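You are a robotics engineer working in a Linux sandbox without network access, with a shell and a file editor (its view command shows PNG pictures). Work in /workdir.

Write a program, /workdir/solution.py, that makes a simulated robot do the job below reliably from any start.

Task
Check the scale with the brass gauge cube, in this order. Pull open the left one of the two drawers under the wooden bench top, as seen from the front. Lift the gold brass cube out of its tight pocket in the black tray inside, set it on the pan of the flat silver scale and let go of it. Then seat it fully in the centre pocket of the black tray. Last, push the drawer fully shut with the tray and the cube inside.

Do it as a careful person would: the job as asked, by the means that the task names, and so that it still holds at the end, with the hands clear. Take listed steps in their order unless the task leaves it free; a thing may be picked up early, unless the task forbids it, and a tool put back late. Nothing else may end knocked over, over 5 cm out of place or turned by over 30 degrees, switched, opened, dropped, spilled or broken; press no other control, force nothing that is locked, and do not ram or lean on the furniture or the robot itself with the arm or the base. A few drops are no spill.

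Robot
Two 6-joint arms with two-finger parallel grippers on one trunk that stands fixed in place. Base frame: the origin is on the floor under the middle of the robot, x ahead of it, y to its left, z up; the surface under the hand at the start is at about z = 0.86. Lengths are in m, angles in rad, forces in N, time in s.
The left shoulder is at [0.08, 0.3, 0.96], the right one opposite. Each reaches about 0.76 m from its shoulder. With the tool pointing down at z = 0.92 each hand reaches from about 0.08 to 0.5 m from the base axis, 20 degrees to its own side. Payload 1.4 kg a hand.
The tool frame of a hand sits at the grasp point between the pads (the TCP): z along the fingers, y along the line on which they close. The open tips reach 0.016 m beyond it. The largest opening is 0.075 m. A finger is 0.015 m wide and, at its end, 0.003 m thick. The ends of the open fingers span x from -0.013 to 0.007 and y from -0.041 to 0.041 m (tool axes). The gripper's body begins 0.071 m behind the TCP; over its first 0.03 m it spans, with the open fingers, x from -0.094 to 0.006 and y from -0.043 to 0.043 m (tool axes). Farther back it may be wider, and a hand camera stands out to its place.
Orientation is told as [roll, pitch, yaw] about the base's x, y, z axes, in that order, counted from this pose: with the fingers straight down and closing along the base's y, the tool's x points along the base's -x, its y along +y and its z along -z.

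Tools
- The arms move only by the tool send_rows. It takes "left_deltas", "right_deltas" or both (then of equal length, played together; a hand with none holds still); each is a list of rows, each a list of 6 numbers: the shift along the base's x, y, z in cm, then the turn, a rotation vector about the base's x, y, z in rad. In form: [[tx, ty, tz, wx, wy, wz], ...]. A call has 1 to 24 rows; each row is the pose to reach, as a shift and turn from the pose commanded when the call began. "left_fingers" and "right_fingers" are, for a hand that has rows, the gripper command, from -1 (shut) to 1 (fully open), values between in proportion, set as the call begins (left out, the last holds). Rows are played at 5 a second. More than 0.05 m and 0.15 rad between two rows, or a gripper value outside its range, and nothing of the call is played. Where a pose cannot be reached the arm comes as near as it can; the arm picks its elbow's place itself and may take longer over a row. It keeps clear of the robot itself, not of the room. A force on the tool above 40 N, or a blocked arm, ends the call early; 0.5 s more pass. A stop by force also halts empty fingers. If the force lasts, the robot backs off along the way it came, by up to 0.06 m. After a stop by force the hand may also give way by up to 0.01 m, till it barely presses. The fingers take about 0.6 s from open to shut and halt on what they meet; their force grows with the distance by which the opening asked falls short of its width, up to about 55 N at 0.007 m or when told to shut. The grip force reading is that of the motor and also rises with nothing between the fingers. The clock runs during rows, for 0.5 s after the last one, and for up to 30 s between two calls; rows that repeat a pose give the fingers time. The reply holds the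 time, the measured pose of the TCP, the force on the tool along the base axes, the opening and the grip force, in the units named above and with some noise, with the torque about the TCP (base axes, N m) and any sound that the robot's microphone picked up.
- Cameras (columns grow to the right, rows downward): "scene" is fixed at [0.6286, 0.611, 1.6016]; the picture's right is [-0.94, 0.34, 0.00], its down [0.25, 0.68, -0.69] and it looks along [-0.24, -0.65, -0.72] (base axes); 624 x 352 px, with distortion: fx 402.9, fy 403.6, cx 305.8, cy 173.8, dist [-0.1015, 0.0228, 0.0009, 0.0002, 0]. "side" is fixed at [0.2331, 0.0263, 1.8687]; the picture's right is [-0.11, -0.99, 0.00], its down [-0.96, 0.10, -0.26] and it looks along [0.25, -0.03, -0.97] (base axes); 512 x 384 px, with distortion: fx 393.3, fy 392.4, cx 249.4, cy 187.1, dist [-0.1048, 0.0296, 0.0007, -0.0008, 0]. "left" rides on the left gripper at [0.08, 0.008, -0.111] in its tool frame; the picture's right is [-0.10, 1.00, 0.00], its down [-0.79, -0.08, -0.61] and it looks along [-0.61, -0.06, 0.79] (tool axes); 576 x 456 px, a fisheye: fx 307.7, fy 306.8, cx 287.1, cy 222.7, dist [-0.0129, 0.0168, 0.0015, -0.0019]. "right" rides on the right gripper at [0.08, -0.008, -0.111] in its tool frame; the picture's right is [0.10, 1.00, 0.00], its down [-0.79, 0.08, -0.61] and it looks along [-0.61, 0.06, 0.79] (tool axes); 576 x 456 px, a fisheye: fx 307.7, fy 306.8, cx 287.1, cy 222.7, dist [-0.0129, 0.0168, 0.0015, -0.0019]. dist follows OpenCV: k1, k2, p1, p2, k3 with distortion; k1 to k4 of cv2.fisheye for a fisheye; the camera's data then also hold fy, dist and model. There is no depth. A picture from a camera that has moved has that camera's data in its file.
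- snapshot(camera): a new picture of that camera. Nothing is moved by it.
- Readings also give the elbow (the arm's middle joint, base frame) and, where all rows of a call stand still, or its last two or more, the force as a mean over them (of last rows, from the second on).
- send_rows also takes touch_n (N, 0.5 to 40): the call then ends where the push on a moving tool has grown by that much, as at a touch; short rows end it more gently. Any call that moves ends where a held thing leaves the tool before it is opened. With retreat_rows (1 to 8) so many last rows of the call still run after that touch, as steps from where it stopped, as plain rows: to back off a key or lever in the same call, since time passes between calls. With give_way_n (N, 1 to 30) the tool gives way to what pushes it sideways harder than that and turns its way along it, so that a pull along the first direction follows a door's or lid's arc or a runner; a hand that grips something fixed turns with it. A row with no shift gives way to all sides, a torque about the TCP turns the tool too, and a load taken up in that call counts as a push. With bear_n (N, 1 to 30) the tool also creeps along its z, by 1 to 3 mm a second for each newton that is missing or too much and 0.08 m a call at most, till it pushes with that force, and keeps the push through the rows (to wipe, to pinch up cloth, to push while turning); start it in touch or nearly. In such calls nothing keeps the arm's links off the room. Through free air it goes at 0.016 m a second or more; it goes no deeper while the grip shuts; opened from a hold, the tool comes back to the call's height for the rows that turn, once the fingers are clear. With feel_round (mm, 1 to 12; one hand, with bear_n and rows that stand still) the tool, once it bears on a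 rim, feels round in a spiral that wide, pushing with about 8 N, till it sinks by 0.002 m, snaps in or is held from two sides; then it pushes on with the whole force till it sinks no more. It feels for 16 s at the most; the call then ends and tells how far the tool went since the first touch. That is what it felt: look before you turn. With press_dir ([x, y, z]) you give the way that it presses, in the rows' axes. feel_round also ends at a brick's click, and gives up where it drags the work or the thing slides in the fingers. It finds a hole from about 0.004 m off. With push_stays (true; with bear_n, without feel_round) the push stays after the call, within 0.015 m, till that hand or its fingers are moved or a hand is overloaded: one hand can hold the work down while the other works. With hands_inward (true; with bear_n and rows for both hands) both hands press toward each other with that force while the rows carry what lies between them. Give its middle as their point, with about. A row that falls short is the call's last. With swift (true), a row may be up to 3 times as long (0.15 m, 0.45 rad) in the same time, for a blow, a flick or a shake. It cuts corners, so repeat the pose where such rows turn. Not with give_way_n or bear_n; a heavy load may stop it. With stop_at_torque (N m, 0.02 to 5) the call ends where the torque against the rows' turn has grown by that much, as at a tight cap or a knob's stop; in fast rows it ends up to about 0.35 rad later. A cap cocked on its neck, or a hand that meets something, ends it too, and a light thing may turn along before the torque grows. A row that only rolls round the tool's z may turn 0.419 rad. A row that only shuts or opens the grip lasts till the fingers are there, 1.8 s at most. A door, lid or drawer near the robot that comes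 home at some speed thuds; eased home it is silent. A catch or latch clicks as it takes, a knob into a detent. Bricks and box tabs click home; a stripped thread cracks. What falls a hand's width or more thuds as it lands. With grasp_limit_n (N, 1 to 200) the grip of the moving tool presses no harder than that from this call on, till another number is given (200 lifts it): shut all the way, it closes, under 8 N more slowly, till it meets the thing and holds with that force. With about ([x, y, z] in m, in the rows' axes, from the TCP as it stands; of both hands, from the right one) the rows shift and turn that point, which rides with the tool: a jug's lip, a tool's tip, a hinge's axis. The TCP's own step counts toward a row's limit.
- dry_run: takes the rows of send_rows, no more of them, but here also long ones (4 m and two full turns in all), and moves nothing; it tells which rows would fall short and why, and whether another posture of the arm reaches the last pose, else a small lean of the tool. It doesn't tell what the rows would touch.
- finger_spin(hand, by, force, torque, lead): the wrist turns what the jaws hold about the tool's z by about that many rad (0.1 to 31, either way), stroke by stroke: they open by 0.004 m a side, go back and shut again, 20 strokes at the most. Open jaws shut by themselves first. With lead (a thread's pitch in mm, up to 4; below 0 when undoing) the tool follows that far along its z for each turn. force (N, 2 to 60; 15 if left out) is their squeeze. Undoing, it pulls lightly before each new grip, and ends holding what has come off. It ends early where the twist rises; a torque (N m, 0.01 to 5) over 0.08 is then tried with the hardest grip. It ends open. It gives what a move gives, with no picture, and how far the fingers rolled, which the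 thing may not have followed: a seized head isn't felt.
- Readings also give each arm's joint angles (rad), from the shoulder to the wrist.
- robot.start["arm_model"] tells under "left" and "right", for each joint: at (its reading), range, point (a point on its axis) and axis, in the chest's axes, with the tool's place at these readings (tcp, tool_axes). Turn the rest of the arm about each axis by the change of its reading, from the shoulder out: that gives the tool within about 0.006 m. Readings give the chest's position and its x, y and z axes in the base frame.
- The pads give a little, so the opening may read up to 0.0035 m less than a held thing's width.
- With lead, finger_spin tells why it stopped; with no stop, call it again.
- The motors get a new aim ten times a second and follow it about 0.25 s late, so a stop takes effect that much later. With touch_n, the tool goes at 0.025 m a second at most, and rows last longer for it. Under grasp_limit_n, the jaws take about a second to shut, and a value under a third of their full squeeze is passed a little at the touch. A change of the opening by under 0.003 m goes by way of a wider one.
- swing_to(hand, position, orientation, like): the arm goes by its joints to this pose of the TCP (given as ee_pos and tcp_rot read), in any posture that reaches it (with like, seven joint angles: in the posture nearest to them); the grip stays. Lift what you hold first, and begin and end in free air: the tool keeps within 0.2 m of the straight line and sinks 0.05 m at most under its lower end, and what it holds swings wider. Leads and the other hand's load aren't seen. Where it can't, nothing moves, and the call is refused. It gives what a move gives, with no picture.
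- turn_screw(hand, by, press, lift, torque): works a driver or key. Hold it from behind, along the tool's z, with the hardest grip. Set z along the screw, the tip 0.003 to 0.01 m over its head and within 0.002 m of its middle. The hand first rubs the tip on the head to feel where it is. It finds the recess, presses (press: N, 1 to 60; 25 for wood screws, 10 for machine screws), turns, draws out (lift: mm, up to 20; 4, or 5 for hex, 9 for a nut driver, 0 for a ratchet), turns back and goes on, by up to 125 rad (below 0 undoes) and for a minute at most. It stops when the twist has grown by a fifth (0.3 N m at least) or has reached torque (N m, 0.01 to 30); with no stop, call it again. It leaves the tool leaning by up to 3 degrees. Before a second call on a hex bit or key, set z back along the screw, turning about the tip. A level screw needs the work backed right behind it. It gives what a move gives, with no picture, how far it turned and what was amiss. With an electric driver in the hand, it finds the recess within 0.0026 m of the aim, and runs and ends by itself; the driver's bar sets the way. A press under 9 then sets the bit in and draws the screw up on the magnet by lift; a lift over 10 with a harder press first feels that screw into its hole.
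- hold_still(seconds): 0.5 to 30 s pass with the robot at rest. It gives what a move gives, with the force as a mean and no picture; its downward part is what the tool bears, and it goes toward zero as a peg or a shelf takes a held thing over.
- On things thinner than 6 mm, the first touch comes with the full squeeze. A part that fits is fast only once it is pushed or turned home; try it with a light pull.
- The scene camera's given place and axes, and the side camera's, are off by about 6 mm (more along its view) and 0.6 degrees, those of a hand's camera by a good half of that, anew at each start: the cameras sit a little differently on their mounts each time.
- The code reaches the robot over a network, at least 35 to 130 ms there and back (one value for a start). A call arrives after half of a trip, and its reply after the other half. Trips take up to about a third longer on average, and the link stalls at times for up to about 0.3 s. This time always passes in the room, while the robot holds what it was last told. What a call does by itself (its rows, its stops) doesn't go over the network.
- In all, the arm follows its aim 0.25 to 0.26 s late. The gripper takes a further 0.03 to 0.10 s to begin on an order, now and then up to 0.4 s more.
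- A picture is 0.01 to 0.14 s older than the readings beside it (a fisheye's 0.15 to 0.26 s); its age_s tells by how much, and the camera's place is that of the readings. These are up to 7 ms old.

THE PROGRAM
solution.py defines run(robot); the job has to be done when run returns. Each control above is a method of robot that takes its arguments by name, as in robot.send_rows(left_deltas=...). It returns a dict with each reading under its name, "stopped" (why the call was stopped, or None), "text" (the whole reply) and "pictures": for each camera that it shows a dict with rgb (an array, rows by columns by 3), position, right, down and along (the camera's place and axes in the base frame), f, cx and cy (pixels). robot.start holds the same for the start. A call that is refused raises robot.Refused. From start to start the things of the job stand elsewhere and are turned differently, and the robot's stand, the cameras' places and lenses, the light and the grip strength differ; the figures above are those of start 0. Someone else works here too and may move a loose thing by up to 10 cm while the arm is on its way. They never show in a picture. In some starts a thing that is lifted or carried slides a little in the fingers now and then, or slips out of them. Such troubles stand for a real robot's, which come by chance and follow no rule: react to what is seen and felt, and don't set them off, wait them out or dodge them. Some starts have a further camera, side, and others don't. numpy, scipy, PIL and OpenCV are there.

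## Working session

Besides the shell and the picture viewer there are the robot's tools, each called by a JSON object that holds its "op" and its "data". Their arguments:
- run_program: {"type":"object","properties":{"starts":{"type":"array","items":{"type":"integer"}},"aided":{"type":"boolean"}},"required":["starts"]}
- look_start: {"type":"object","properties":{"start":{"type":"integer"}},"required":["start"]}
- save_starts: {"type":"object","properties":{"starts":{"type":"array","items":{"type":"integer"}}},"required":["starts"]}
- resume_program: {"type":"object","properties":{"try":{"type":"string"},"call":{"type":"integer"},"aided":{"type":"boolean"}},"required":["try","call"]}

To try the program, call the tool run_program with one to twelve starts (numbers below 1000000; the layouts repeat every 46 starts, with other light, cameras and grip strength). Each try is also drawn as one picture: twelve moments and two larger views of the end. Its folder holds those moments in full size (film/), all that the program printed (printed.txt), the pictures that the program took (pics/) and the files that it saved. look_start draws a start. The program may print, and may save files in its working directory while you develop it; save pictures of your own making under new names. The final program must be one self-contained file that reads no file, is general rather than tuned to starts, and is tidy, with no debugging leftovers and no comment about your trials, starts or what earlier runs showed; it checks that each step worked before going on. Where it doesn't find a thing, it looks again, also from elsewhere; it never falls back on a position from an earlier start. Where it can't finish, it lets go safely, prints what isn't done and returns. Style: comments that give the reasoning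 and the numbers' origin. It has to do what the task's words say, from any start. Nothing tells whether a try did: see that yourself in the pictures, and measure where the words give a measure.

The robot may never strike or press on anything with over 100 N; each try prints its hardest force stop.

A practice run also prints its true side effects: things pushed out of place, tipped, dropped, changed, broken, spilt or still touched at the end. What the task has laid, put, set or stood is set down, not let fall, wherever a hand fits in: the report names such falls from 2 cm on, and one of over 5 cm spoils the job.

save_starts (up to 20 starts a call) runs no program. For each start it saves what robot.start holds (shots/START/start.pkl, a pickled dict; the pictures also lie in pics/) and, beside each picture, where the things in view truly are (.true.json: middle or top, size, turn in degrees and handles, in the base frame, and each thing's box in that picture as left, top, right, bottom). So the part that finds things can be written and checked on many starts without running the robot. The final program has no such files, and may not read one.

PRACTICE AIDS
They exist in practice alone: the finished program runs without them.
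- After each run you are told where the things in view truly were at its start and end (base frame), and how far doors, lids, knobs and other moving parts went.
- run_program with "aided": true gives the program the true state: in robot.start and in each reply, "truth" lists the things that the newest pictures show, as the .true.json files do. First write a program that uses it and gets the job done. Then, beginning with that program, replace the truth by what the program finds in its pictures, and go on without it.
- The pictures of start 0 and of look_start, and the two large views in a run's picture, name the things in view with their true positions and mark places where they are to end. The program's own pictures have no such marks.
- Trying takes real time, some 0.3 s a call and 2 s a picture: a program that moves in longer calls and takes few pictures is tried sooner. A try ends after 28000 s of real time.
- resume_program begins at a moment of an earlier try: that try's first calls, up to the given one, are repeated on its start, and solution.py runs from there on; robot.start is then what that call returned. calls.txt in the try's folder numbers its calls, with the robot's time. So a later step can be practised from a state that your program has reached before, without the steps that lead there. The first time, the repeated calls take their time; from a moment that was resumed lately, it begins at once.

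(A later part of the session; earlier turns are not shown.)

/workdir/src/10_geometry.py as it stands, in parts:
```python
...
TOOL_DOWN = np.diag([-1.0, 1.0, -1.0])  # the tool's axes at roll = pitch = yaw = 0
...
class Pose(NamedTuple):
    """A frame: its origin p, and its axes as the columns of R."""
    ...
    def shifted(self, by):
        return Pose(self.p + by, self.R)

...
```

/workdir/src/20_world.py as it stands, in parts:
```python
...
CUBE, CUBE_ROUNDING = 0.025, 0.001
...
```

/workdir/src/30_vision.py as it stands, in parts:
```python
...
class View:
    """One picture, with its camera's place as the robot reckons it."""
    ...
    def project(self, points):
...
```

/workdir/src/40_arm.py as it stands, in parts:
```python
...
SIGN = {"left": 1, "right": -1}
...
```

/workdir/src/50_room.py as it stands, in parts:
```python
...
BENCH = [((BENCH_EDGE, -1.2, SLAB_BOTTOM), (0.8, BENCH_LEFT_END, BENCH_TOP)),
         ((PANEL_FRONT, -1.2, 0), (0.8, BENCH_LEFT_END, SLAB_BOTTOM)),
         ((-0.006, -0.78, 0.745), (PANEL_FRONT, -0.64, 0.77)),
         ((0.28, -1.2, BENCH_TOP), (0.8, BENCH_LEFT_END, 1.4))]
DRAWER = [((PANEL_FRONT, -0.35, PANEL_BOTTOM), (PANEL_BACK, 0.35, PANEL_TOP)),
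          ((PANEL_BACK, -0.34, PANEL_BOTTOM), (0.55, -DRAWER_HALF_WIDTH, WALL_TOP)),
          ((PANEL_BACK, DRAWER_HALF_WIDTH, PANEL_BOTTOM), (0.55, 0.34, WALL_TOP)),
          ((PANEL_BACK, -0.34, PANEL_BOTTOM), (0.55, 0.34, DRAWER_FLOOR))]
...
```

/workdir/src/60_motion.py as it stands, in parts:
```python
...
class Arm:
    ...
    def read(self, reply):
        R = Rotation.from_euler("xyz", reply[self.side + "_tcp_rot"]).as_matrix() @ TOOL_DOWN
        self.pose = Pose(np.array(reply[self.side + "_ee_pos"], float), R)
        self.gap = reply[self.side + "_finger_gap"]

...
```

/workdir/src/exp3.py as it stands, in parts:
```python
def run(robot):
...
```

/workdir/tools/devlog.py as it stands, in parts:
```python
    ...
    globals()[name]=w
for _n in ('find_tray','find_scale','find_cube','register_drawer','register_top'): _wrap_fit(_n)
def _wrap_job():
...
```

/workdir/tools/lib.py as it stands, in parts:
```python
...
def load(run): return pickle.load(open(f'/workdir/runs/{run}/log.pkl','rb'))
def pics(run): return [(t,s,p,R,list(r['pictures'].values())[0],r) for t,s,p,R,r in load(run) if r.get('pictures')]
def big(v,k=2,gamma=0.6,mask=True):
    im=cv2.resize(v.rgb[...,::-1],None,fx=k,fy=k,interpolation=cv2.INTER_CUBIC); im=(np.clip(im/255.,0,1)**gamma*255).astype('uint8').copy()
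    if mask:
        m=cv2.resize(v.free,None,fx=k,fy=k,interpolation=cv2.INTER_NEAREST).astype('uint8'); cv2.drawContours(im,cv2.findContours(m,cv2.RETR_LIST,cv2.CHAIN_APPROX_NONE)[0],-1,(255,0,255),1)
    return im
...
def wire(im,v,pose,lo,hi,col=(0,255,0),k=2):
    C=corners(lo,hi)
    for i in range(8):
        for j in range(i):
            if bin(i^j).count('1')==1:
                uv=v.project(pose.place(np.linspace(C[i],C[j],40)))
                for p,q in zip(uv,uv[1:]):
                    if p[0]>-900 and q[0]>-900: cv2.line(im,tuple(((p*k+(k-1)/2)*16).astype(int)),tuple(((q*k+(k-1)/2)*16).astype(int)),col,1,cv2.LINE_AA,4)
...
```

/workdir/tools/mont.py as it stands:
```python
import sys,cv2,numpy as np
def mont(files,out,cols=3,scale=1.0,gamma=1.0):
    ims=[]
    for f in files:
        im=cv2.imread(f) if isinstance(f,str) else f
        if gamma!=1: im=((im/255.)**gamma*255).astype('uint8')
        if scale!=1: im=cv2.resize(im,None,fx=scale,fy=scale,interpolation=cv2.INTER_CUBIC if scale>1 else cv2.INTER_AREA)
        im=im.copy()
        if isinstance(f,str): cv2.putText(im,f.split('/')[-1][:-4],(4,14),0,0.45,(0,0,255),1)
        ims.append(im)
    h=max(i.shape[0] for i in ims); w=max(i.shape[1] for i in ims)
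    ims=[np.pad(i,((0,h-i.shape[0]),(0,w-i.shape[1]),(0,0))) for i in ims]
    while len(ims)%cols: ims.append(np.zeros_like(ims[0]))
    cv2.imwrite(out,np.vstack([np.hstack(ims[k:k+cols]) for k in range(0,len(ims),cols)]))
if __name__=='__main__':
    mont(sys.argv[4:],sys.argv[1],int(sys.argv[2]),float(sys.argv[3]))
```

```bash
cd /workdir && cut -c1-330 runs/011_start2/log.txt | sed -n '8,200p'
```

```text
#8 t=15.6 r nudge<settle<pull_drawer n=6 d=[ 46.6 -30.6  -3.9] p=[0.6106, -0.1452, 0.7648] F=[-5.8, -3.7, 4.9] gap=0.0499/0.0  
#9 t=16.4 r nudge<settle<pull_drawer n=1 d=[-2.3 -2.2 -3.7] p=[0.6084, -0.1465, 0.7606] F=[0.6, 1.6, 0.5] gap=0.0499/0.2  
#10 snap right <lambda><pull_drawer
#11 t=18.6 r nudge<settle<pull_drawer n=5 d=[ 36.5 -26.   -2.5] p=[0.6444, -0.1734, 0.7603] F=[-7.9, -3.6, 5.3] gap=0.0499/0.1  
#12 t=23.5 r grip<pull_drawer n=8 d=[0. 0. 0.] p=[0.646, -0.1734, 0.7615] F=[-1.2, -0.8, 1.3] gap=0.0112/18.1  
#13 t=28.9 r pull_drawer n=24 d=[-295.2  298.3    6.7] p=[0.3685, 0.1066, 0.7668] F=[-3.4, -12.2, 2.2] gap=0.0117/20.0  
#14 t=29.7 r pull_drawer n=1 d=[0. 0. 0.] p=[0.3685, 0.1067, 0.767] F=[-1.1, -7.9, 1.2] gap=0.0116/20.5  
#15 t=31.8 r grip<pull_drawer n=4 d=[0. 0. 0.] p=[0.3595, 0.1134, 0.7657] F=[1.9, -0.4, 1.7] gap=0.0349/0.8  
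#16 t=33.0 r pull_drawer n=3 d=[-12.2  -0.1  48.5] p=[0.3402, 0.1201, 0.8023] F=[0.3, -0.2, -1.9] gap=0.0345/0.0  
#17 t=39.4 r travel<visit<survey_drawer n=24 d=[  60.4 -182.8  159.9] p=[0.3977, -0.0607, 0.9712] F=[-7.4, -3.0, -2.9] gap=0.0744/0.1  
#18 t=41.6 r travel<visit<survey_drawer n=8 d=[  7.8 -55.5  -8.4] p=[0.4045, -0.1158, 0.9627] F=[-0.1, 0.1, -0.1] gap=0.0744/0.0  
#19 snap right visit<survey_drawer<search_cube TRUE cube rel [-41.7 -41.7  12. ] yaw 0.0 {'tilt': 0, 'foot_top_z': [0.715, 0.74]}
   spot [-42.8 -42.3  12. ] yaw 0.2 lean [-0.2 -0. ]
#20 t=46.9 r travel<pick n=6 d=[   5.3  -85.  -159. ] p=[0.4083, -0.1981, 0.8021] F=[5.9, 4.2, -3.3] gap=0.0482/0.1  
#21 snap right take_bearings<pick TRUE cube rel [-41.7 -41.7  12. ] yaw 0.0 {'tilt': 0, 'foot_top_z': [0.715, 0.74]}
   bearings drift [-1.7 -7.9  3.1] lean [1.8 0.6 0.6]  
   spot [-41.5 -42.1  11.3] yaw 0.3 lean [-0.2  0.1]
#22 t=50.2 r nudge<settle<pick n=5 d=[  8.  -18.2 -40.6] p=[0.4212, -0.2166, 0.7662] F=[-0.5, -0.7, 1.6] gap=0.0479/0.1  
#23 t=51.2 r nudge<settle<pick n=1 d=[-4.6 -0.6 -4.3] p=[0.4159, -0.2172, 0.7604] F=[-5.5, -1.6, 2.3] gap=0.0508/0.1  
#24 snap right take_bearings<pick TRUE cube rel [-41.7 -41.7  12. ] yaw 0.0 {'tilt': 0, 'foot_top_z': [0.715, 0.74]}
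   bearings drift [ 0.1 -0.6  0.2] lean [1.7 0.5 0.7]  
   spot [-40.6 -41.9  11. ] yaw 0.1 lean [-0.1 -0. ]
#25 t=53.8 r nudge<settle<pick n=3 d=[  4.2  -3.2 -23.8] p=[0.4197, -0.2211, 0.7369] F=[-3.7, -1.9, 2.9] gap=0.0462/0.0  
#26 snap right take_bearings<pick TRUE cube rel [-41.7 -41.7  12. ] yaw 0.0 {'tilt': 0, 'foot_top_z': [0.715, 0.74]}
   bearings drift [ 0.  -1.   0.4] lean [1.6 0.4 0.8]  
   spot [-40.3 -41.9  11.3] yaw -0.1 lean [ 0.1 -0. ]
#27 t=57.4 r grip<pick n=8 d=[0. 0. 0.] p=[0.4211, -0.2213, 0.7366] F=[-1.5, 0.6, 1.2] gap=0.0246/36.5  
#28 t=59.2 r nudge<pick n=6 d=[ 0.  0. 25.] p=[0.4116, -0.2234, 0.7514] F=[1.2, 1.2, -3.3] gap=0.0246/36.7  
#29 t=60.8 r nudge<withdraw<pick n=5 d=[-5.8  6.1 44.2] p=[0.4053, -0.2173, 0.7952] F=[0.0, -0.5, -4.8] gap=0.0246/36.9  
#30 snap right pick TRUE cube rel [-53.  -48.8  70. ] yaw 0.0 {'tilt': 2, 'foot_top_z': [0.772, 0.798]}
   in hand [ 0.3 -1.6 12.2] tilt 22.8 change [ 1.6 -2.7  0.1] [-0.6 -0.8  0.4] 
#31 t=66.6 r travel<set_down n=16 d=[ 154.7 -183.6  166.9] p=[0.5641, -0.3988, 0.9705] F=[-11.6, 1.8, -5.3] gap=0.0245/37.0  
#32 snap right take_bearings<set_down TRUE cube rel [-41.  -32.5  79. ] yaw 29.0 {'tilt': 5, 'foot_top_z': [0.943, 0.97]}
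   in hand [ 1.6 -1.8 14.5] tilt 22.4 change [ 1.2 -0.2  2.3] [-0.2 -0.4 -0.1] 
   bearings drift [ 6.  -1.1  1.7] lean [ 0.  -0.3  0.5]  held [-39.4 -32.6  78.5] yaw 29.1 lean [-1.   0.1]
#33 t=68.9 r nudge<settle<set_down n=5 d=[ 22.7  -4.8 -35.7] p=[0.5844, -0.4019, 0.9315] F=[-6.1, 1.6, -2.9] gap=0.0245/36.6  
#34 t=69.7 r nudge<settle<set_down n=1 d=[ 2.6 -2.2  4.2] p=[0.5879, -0.4036, 0.9332] F=[-0.2, 0.8, -1.5] gap=0.0245/36.3  
#35 t=70.5 r nudge<settle<set_down n=1 d=[-0.9 -0.5  2.5] p=[0.5886, -0.4037, 0.9319] F=[5.0, 0.1, -0.2] gap=0.0245/36.3  
#36 snap right take_bearings<set_down TRUE cube rel [-21.9 -17.7  39. ] yaw 30.0 {'tilt': 5, 'foot_top_z': [0.903, 0.93]}
   in hand [ 1.5 -1.8 14.6] tilt 21.5 change [-0.1 -0.   0.1] [-0.1 -1.  -0.3] 
   bearings drift [-0.9 -1.1  1.1] lean [-0.1 -0.4  0.2]  held [-18.8 -17.2  38.1] yaw 30.2 lean [-1.7 -1.1]
#37 t=72.3 r nudge<settle<set_down n=2 d=[ -2.5  -1.2 -13.3] p=[0.5846, -0.405, 0.9176] F=[5.8, 0.1, -1.0] gap=0.0245/37.0  
#38 t=73.1 r nudge<settle<set_down n=1 d=[ 1.6 -0.1  1.3] p=[0.5852, -0.4054, 0.9168] F=[-2.8, 1.3, -2.5] gap=0.0245/36.7  
#39 t=74.0 r nudge<settle<set_down n=1 d=[1.  0.3 2.1] p=[0.587, -0.4055, 0.9195] F=[-3.7, 0.8, -3.7] gap=0.0245/37.1  
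#40 t=77.0 r press<set_down n=12 d=[0. 0. 0.] p=[0.5871, -0.4059, 0.9063] F=[8.0, -0.9, 3.2] gap=0.0245/36.9  
#41 t=79.8 r grip<set_down n=6 d=[0. 0. 0.] p=[0.5869, -0.4048, 0.9063] F=[2.6, -0.2, 1.6] gap=0.0457/0.0  
#42 t=82.3 r nudge<withdraw<set_down n=9 d=[-16.3   3.7  78.2] p=[0.5748, -0.4033, 0.9934] F=[-7.8, 1.2, -2.0] gap=0.0457/0.1  
#43 snap right take_bearings<set_down TRUE cube rel [-21.9 -20.5  12. ] yaw 30.0 {'tilt': 0, 'foot_top_z': [0.878, 0.903]}
   bearings drift [ 1.5  0.4 -0.9] lean [-0.3 -0.1  0.3]  
   spot [-18.6 -19.7  10.9] yaw 29.4 lean [-0.1  0. ]
#44 t=85.1 r travel<pick n=1 d=[  0.5   0.2 -15.1] p=[0.5733, -0.4049, 0.9654] F=[10.5, -2.1, 1.8] gap=0.0457/0.0  
#45 snap right take_bearings<pick TRUE cube rel [-21.9 -20.5  12. ] yaw 30.0 {'tilt': 0, 'foot_top_z': [0.878, 0.903]}
   bearings drift [-0.3  2.1  0.9] lean [-0.3 -0.2  0.5]  
   spot [-18.7 -19.7  11.4] yaw 29.5 lean [ 0. -0.]
#46 t=87.3 r nudge<settle<pick n=4 d=[  7.8   1.5 -37.8] p=[0.5828, -0.4026, 0.9417] F=[2.1, -0.4, 2.8] gap=0.0457/0.1  
#47 t=88.4 r nudge<settle<pick n=2 d=[ -1.6  -0.3 -14.5] p=[0.5812, -0.403, 0.925] F=[-0.5, 1.0, 1.7] gap=0.0457/0.2  
#48 t=89.2 r nudge<settle<pick n=1 d=[0.  0.1 2.2] p=[0.5812, -0.4032, 0.9252] F=[0.9, -0.4, 2.2] gap=0.0457/0.0  
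#49 snap right take_bearings<pick TRUE cube rel [-21.9 -20.5  12. ] yaw 30.0 {'tilt': 0, 'foot_top_z': [0.878, 0.903]}
   bearings drift [-0.7 -0.4 -0.7] lean [-0.2 -0.3  0.6]  
   spot [-18.2 -19.3  11.6] yaw 30.1 lean [0.1 0. ]
#50 t=91.1 r nudge<settle<pick n=3 d=[  5.4  -2.  -23. ] p=[0.5884, -0.4052, 0.9057] F=[6.7, -0.9, 1.7] gap=0.0457/0.0  
#51 t=92.0 r nudge<settle<pick n=1 d=[-1.2  0.1 -3.2] p=[0.5867, -0.4041, 0.8983] F=[8.3, -2.3, 4.1] gap=0.0457/0.1  
#52 t=92.8 r nudge<settle<pick n=1 d=[ 0.5 -1.   4.2] p=[0.5865, -0.4048, 0.8982] F=[-2.5, 1.0, 0.2] gap=0.0457/0.1  
#53 snap right take_bearings<pick TRUE cube rel [-21.9 -20.5  12. ] yaw 30.0 {'tilt': 0, 'foot_top_z': [0.878, 0.903]}
   bearings drift [-0.9 -1.4  0.8] lean [-0.1 -0.5  0.3]  
   spot [-18.1 -19.1  12.2] yaw 30.2 lean [0.1 0. ]
#54 t=94.4 r nudge<settle<pick n=1 d=[-0.6 -1.4  4.8] p=[0.5862, -0.4054, 0.8987] F=[-1.5, 0.1, -1.7] gap=0.0457/0.0  
#55 t=95.2 r nudge<settle<pick n=1 d=[ 0.1 -1.   5. ] p=[0.5835, -0.4053, 0.8991] F=[-1.9, -0.2, -2.4] gap=0.0457/0.1  
#56 t=96.1 r nudge<settle<pick n=1 d=[ 2.8 -1.1  4.6] p=[0.5871, -0.4064, 0.9059] F=[-1.2, 0.7, -2.0] gap=0.0457/0.0  
#57 snap right take_bearings<pick TRUE cube rel [-21.9 -20.5  12. ] yaw 30.0 {'tilt': 0, 'foot_top_z': [0.878, 0.903]}
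   bearings drift [ 0.2 -1.1 -0.1] lean [-0.1 -0.6  0.2]  
   spot [-18.2 -19.3  12.2] yaw 30.0 lean [ 0.1 -0. ]
#58 t=97.6 r nudge<settle<pick n=1 d=[-1.4 -0.8 -2.9] p=[0.5871, -0.408, 0.9049] F=[5.0, -0.6, 1.4] gap=0.0457/0.0  
#59 t=100.7 r grip<pick n=8 d=[0. 0. 0.] p=[0.5854, -0.4078, 0.9022] F=[3.8, 0.3, 0.3] gap=0.0246/36.9  
#60 t=102.5 r nudge<pick n=6 d=[ 0.  0. 25.] p=[0.5827, -0.4073, 0.9232] F=[-3.5, 1.2, -3.9] gap=0.0246/37.1  
#61 t=104.2 r nudge<withdraw<pick n=5 d=[-10.5   2.6  43.7] p=[0.5732, -0.4039, 0.9607] F=[-4.8, 1.0, -4.6] gap=0.0246/37.5  
#62 snap right pick TRUE cube rel [-31.1 -29.7  71. ] yaw 30.0 {'tilt': 1, 'foot_top_z': [0.936, 0.962]}
   in hand [-0.6 -1.6 12.9] tilt 28.1 change [-3.5 -0.4 -1.7] [-0.   0.1  0.5] 
#63 t=111.6 r travel<set_down n=24 d=[-120.8  171.4 -156.2] p=[0.4482, -0.2341, 0.8204] F=[-7.4, -0.5, 0.4] gap=0.0246/37.3  
#64 t=112.4 r travel<set_down n=1 d=[ 18.   -8.2 -12.8] p=[0.4655, -0.2416, 0.8084] F=[-7.5, -0.8, -0.3] gap=0.0246/37.2  
#65 snap right take_bearings<set_down TRUE cube rel [  3.5 -23.3  83. ] yaw -1.0 {'tilt': 1, 'foot_top_z': [0.785, 0.811]}
   in hand [-0.2 -1.6 12. ] tilt 27.0 change [ 0.4 -0.  -1. ] [-0.5 -1.1  0.3] 
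   bearings drift [-4.5  6.2  0.6] lean [ 0.5 -1.2  0.9]  held [  4.3 -20.2  81.2] yaw -0.4 lean [ 0.6 -0.2]
#66 t=114.7 r nudge<settle<set_down n=5 d=[ 11.9  17.9 -38.3] p=[0.4776, -0.2295, 0.7686] F=[-3.5, -1.1, 1.1] gap=0.0246/37.2  
#67 t=115.5 r nudge<settle<set_down n=1 d=[-0.3  5.8  2.2] p=[0.4799, -0.2229, 0.7712] F=[-1.5, -1.0, 0.3] gap=0.0246/37.9  
#68 t=116.3 r nudge<settle<set_down n=1 d=[-2.6 -0.8 -0.4] p=[0.4807, -0.2235, 0.7711] F=[1.2, -0.5, -0.6] gap=0.0246/37.6  
#69 snap right take_bearings<set_down TRUE cube rel [ 3.5 -0.7 45. ] yaw -1.0 {'tilt': 1, 'foot_top_z': [0.748, 0.773]}
   in hand [-0.2 -1.6 11.9] tilt 27.0 change [-0.   0.  -0.1] [-0.1 -0.   0.2] 
   bearings drift [-1.4  1.8 -0.6] lean [ 0.8 -0.9  1.3]  held [ 3.1  2.4 43.8] yaw -0.1 lean [-0.7 -0.3]
#70 t=118.0 r nudge<settle<set_down n=2 d=[ -3.5   0.6 -19.3] p=[0.4776, -0.2227, 0.7555] F=[2.0, -1.1, 0.8] gap=0.0246/37.5  
#71 t=118.9 r nudge<settle<set_down n=1 d=[-1.2  0.9 -3.3] p=[0.4749, -0.2225, 0.7498] F=[-2.1, -0.9, 1.3] gap=0.0246/37.3  
#72 t=119.7 r nudge<settle<set_down n=1 d=[1.5 0.7 2.4] p=[0.4752, -0.222, 0.7503] F=[-1.5, -0.2, 0.5] gap=0.0246/37.5  
#73 snap right take_bearings<set_down TRUE cube rel [-1.4 -4.2 25. ] yaw -1.0 {'tilt': 1, 'foot_top_z': [0.727, 0.752]}
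   in hand [-0.1 -1.5 12.6] tilt 25.2 change [0.1 0.1 0.7] [-0.  -1.8  0. ] 
   bearings drift [-0.5  0.3  0.1] lean [ 0.8 -1.2  1.2]  held [-1.2 -0.5 22.4] yaw -0.0 lean [ 0.5 -1.3]
#74 t=121.2 r nudge<settle<set_down n=1 d=[ 1.4 -0.2 -1.7] p=[0.4769, -0.2199, 0.7504] F=[-4.4, -1.2, 0.7] gap=0.0246/37.6  
#75 t=122.0 r nudge<settle<set_down n=1 d=[-1.  -1.6 -1.4] p=[0.4769, -0.2214, 0.7501] F=[-2.5, -0.5, 0.9] gap=0.0246/37.6  
#76 t=122.9 r nudge<settle<set_down n=1 d=[-1.  -0.1 -1.1] p=[0.4763, -0.2212, 0.7486] F=[-1.5, -0.1, 0.2] gap=0.0246/37.4  
#77 snap right take_bearings<set_down TRUE cube rel [-0.  -2.8 23. ] yaw -1.0 {'tilt': 2, 'foot_top_z': [0.725, 0.751]}
   in hand [-0.4 -1.5 13. ] tilt 25.0 change [-0.3 -0.   0.4] [-0.  -0.1  0. ] 
   bearings drift [-0.2 -0.1 -0.4] lean [ 0.8 -1.1  1.2]  held [-0.4  1.1 20.7] yaw 0.0 lean [-0.2 -0.4]
#78 t=124.4 r nudge<settle<set_down n=1 d=[-0.4 -1.  -0.2] p=[0.4747, -0.2217, 0.7476] F=[-4.7, -0.5, 0.8] gap=0.0246/37.5  
#79 t=125.2 r nudge<settle<set_down n=1 d=[ 0.7 -0.2  1.3] p=[0.4755, -0.2214, 0.7484] F=[-4.3, -0.8, -0.2] gap=0.0246/38.5  
#80 snap right take_bearings<set_down TRUE cube rel [-0.7 -3.5 23. ] yaw -1.0 {'tilt': 3, 'foot_top_z': [0.725, 0.751]}
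   in hand [-0.7 -1.5 13.4] tilt 24.9 change [-0.3  0.   0.4] [ 0.  -0.1 -0.1] 
   bearings drift [-0.  -0.1 -0.2] lean [ 0.8 -1.2  1.2]  held [-1.   0.9 20.2] yaw -0.1 lean [ 0.2 -0.1]
#81 t=126.8 r nudge<settle<set_down n=1 d=[ 0.1 -1.3  0.3] p=[0.4758, -0.2221, 0.7486] F=[-3.7, -0.6, 0.5] gap=0.0246/37.6  
#82 t=129.8 r press<set_down n=12 d=[0. 0. 0.] p=[0.4767, -0.2225, 0.7397] F=[-5.0, -0.3, 6.0] gap=0.0246/37.0  
#83 snap right set_down TRUE cube rel [-0.  -2.8 15. ] yaw 0.0 {'tilt': 3, 'foot_top_z': [0.717, 0.743]}
   in hand [-1.  -1.5 13.2] tilt 23.9 change [-0.2  0.  -0.2] [-0.1 -1.  -0.2] 
#84 t=147.4 r press<set_down n=24 d=[0. 0. 0.] p=[0.4813, -0.2195, 0.7363] F=[-2.2, -2.0, 11.9] gap=0.0246/37.4  ['the right tool went since the first touch: [0.0069, 0.0021, -0.0022]']
#85 snap right set_down TRUE cube rel [-0.  -1.4 14. ] yaw -1.0 {'tilt': 7, 'foot_top_z': [0.715, 0.743]}
   in hand [-0.1 -1.6 12. ] tilt 24.0 change [ 0.8 -0.1 -1.2] [ 0.2  0.1 -0.5] 
#86 t=150.1 r grip<set_down n=6 d=[0. 0. 0.] p=[0.4828, -0.221, 0.7364] F=[-1.2, -1.4, 11.9] gap=0.0457/0.1  
#87 t=152.5 r nudge<withdraw<set_down n=9 d=[-20.5 -14.8  75.9] p=[0.4093, -0.2404, 0.7703] F=[2.8, 1.2, -3.1] gap=0.0455/0.1  
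#88 snap right take_bearings<set_down TRUE cube rel [ 1.4 -1.4 12. ] yaw 0.0 {'tilt': 0, 'foot_top_z': [0.715, 0.74]}
   bearings drift [0. 0. 0.] lean [ 0.8 -1.2  1.2] UNSEEN 
   spot [-45.7 -50.2  12.3] yaw 0.1 lean [ 0.2 -0. ]
#89 t=157.3 r travel<pick n=6 d=[-51.7   9.1  -2.8] p=[0.3563, -0.2335, 0.7726] F=[-6.0, -0.7, 1.8] gap=0.0455/0.0  
#90 snap right take_bearings<pick TRUE cube rel [ 1.4 -1.4 12. ] yaw 0.0 {'tilt': 0, 'foot_top_z': [0.715, 0.74]}
PRINT Trying again: the tray has been moved.
#91 t=159.5 r grip<recover n=4 d=[0. 0. 0.] p=[0.3569, -0.2333, 0.7728] F=[-3.8, -0.3, 1.1] gap=0.0455/0.1  
#92 t=161.1 r nudge<withdraw<recover n=5 d=[-32.5  -5.7  24.6] p=[0.3232, -0.2387, 0.7915] F=[0.3, 0.3, -2.2] gap=0.0455/0.0  
#93 t=163.6 r travel<visit<survey_drawer n=9 d=[ 33.5 136.2 125.6] p=[0.3542, -0.1035, 0.9141] F=[0.8, -0.7, -2.5] gap=0.0745/0.0  
#94 snap right visit<survey_drawer<search_cube TRUE cube rel [ 1.4 -1.4 12. ] yaw 0.0 {'tilt': 0, 'foot_top_z': [0.715, 0.74]}
   spot [ 0.9 -1.6 12.3] yaw 1.4 lean [-0.2 -0. ]
#95 t=168.7 r travel<shut_drawer n=10 d=[-130.5  127.6 -103.4] p=[0.2248, 0.026, 0.8202] F=[-2.0, -3.2, 0.9] gap=0.0/16.4  
#96 t=170.1 r shut_drawer n=4 d=[  0.   0. -70.] p=[0.2251, 0.0283, 0.7514] F=[-0.5, -0.3, 2.5] gap=0.0/16.8  
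#97 t=171.1 r shut_drawer n=2 d=[ 21.2 -21.2   0. ] p=[0.2422, 0.0047, 0.7447] F=[-1.3, 0.9, 0.2] gap=0.0/16.9  
#98 t=172.2 r shut_drawer n=2 d=[ 24.3 -24.3  -0.3] p=[0.2621, -0.0142, 0.7431] F=[1.6, 5.1, -2.4] gap=0.0/17.0  
#99 t=173.2 r shut_drawer n=2 d=[ 24.3 -24.3  -0.4] p=[0.2808, -0.0331, 0.7424] F=[-0.2, 4.9, -3.2] gap=0.0/16.7  
#100 t=174.2 r shut_drawer n=2 d=[ 24.4 -24.4  -0.6] p=[0.3066, -0.0593, 0.7406] F=[0.1, 4.4, -1.7] gap=0.0/16.7  
#101 t=175.3 r shut_drawer n=2 d=[ 24.4 -24.4  -0.8] p=[0.3304, -0.0841, 0.741] F=[-1.8, 1.9, -1.0] gap=0.0/16.9  
#102 t=176.3 r shut_drawer n=2 d=[ 24.5 -24.5  -1. ] p=[0.356, -0.1104, 0.7414] F=[-1.4, 1.7, -0.8] gap=0.0/16.5  
#103 t=177.3 r shut_drawer n=2 d=[ 24.6 -24.6  -1.1] p=[0.3785, -0.1324, 0.7402] F=[-4.1, -0.3, 3.5] gap=0.0/16.8  
#104 t=178.3 r shut_drawer n=2 d=[ 24.7 -24.7  -1.3] p=[0.4056, -0.1585, 0.739] F=[-3.3, 0.8, 0.8] gap=0.0/17.1  
#105 t=179.4 r shut_drawer n=2 d=[ 24.8 -24.8  -1.4] p=[0.4308, -0.184, 0.7371] F=[-6.1, -3.5, 2.1] gap=0.0/16.8  
#106 t=180.4 r shut_drawer n=2 d=[ 24.9 -24.9  -1.5] p=[0.4597, -0.2117, 0.7368] F=[-2.4, 2.7, -0.5] gap=0.0/17.1  
#107 t=181.4 r shut_drawer n=2 d=[ 25.  -25.   -1.6] p=[0.4866, -0.2384, 0.735] F=[-2.9, 1.0, 1.8] gap=0.0/16.5  
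#108 t=182.5 r shut_drawer n=2 d=[ 14.5 -14.5  -1.7] p=[0.5024, -0.2521, 0.7335] F=[-2.3, 2.8, 1.2] gap=0.0/16.7  
#109 t=187.1 r press<shut_drawer n=20 d=[0. 0. 0.] p=[0.5386, -0.2883, 0.7343] F=[-7.0, -0.1, 3.2] gap=0.0/16.8  
#110 t=189.7 r press<shut_drawer n=10 d=[0. 0. 0.] p=[0.5515, -0.3015, 0.7375] F=[-14.3, 5.6, 6.1] gap=0.0/16.9  ['heard: click']
#111 t=191.4 r shut_drawer n=5 d=[-56.6  56.6   0. ] p=[0.5116, -0.2618, 0.7269] F=[3.0, 0.6, -4.3] gap=0.0/17.5  
#112 t=197.1 r travel<park n=20 d=[-254.9 -195.1  362.5] p=[0.2578, -0.4563, 1.0972] F=[-0.4, 1.4, -5.1] gap=0.0/17.2  
```

```bash
cd /workdir && cat >> tools/lib.py <<'E'
def unplain(x):
    if isinstance(x,(tuple,list)):
        if len(x)==3 and isinstance(x[0],str) and x[0]=='Pose': return Pose(x[1],x[2])
        return [unplain(y) for y in x]
    return x
def fits(run): return unplain(pickle.load(open(f'/workdir/runs/{run}/fits.pkl','rb')))
def snaps(run):
    out={}
    for t,sd,n,last,r in load(run):
        if t!='start' and r.get('pictures'):
            if sd in SIGN:
                tool=Pose(np.array(last[sd+'_ee_pos']),Rotation.from_euler('xyz',last[sd+'_tcp_rot']).as_matrix()@TOOL_DOWN)
                out[n]=(t,lambda r=r,sd=sd,tool=tool,last=last: View(r['pictures'][sd],tool,last[sd+'_finger_gap']),r)
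            else: out[n]=(t,lambda r=r,sd=sd: View(r['pictures'][sd]),r)
    return out
def overlay(run,n,k=2,crop=None,gamma=.7,S=None):
    S=S or snaps(run); v=S[n][1](); im=big(v,k,gamma); c=None
    for m,name,a,r in fits(run):
        if m!=n or r is None: continue
        if name=='find_tray':
            wire(im,v,r,(-.068,-.068,-.011),(.068,.068,0),(0,255,0),k); wire(im,v,r,(-.014,-.014,0),(.014,.014,0),(0,255,255),k)
        if name=='find_scale': wire(im,v,r,(-.11,-.085,0),(.11,.085,0),(0,255,0),k)
        if name in('find_cube','held'): wire(im,v,r,[-CUBE/2]*3,[CUBE/2]*3,(255,0,0),k); c=v.project(r.p)
        if name=='register_drawer':
            for lo,hi in DRAWER: wire(im,v,r[0].shifted(-r[1]*r[0].R[:,0]),lo,hi,(0,160,255),k)
            wire(im,v,r[0],*BENCH[0],(0,0,255),k)
    if crop:
        c=np.clip(c if c is not None else (288,200),crop,(576-crop,456-crop)).astype(int)*k; im=im[c[1]-crop*k:c[1]+crop*k,c[0]-crop*k:c[0]+crop*k].copy()
    cv2.putText(im,f'{run[4:]} #{n}',(4,20),0,.7,(0,255,255),2)
    return im
E
cat > /tmp/b.py <<'E'
exec(open('/workdir/tools/lib.py').read())
R='011_start2'; S=snaps(R)
mont([overlay(R,n,4,70,S=S) for n in (26,30,36,57,73,83)],'/tmp/m.png',3,1)
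E
python3 /tmp/b.py
```

```text
(no output)
```

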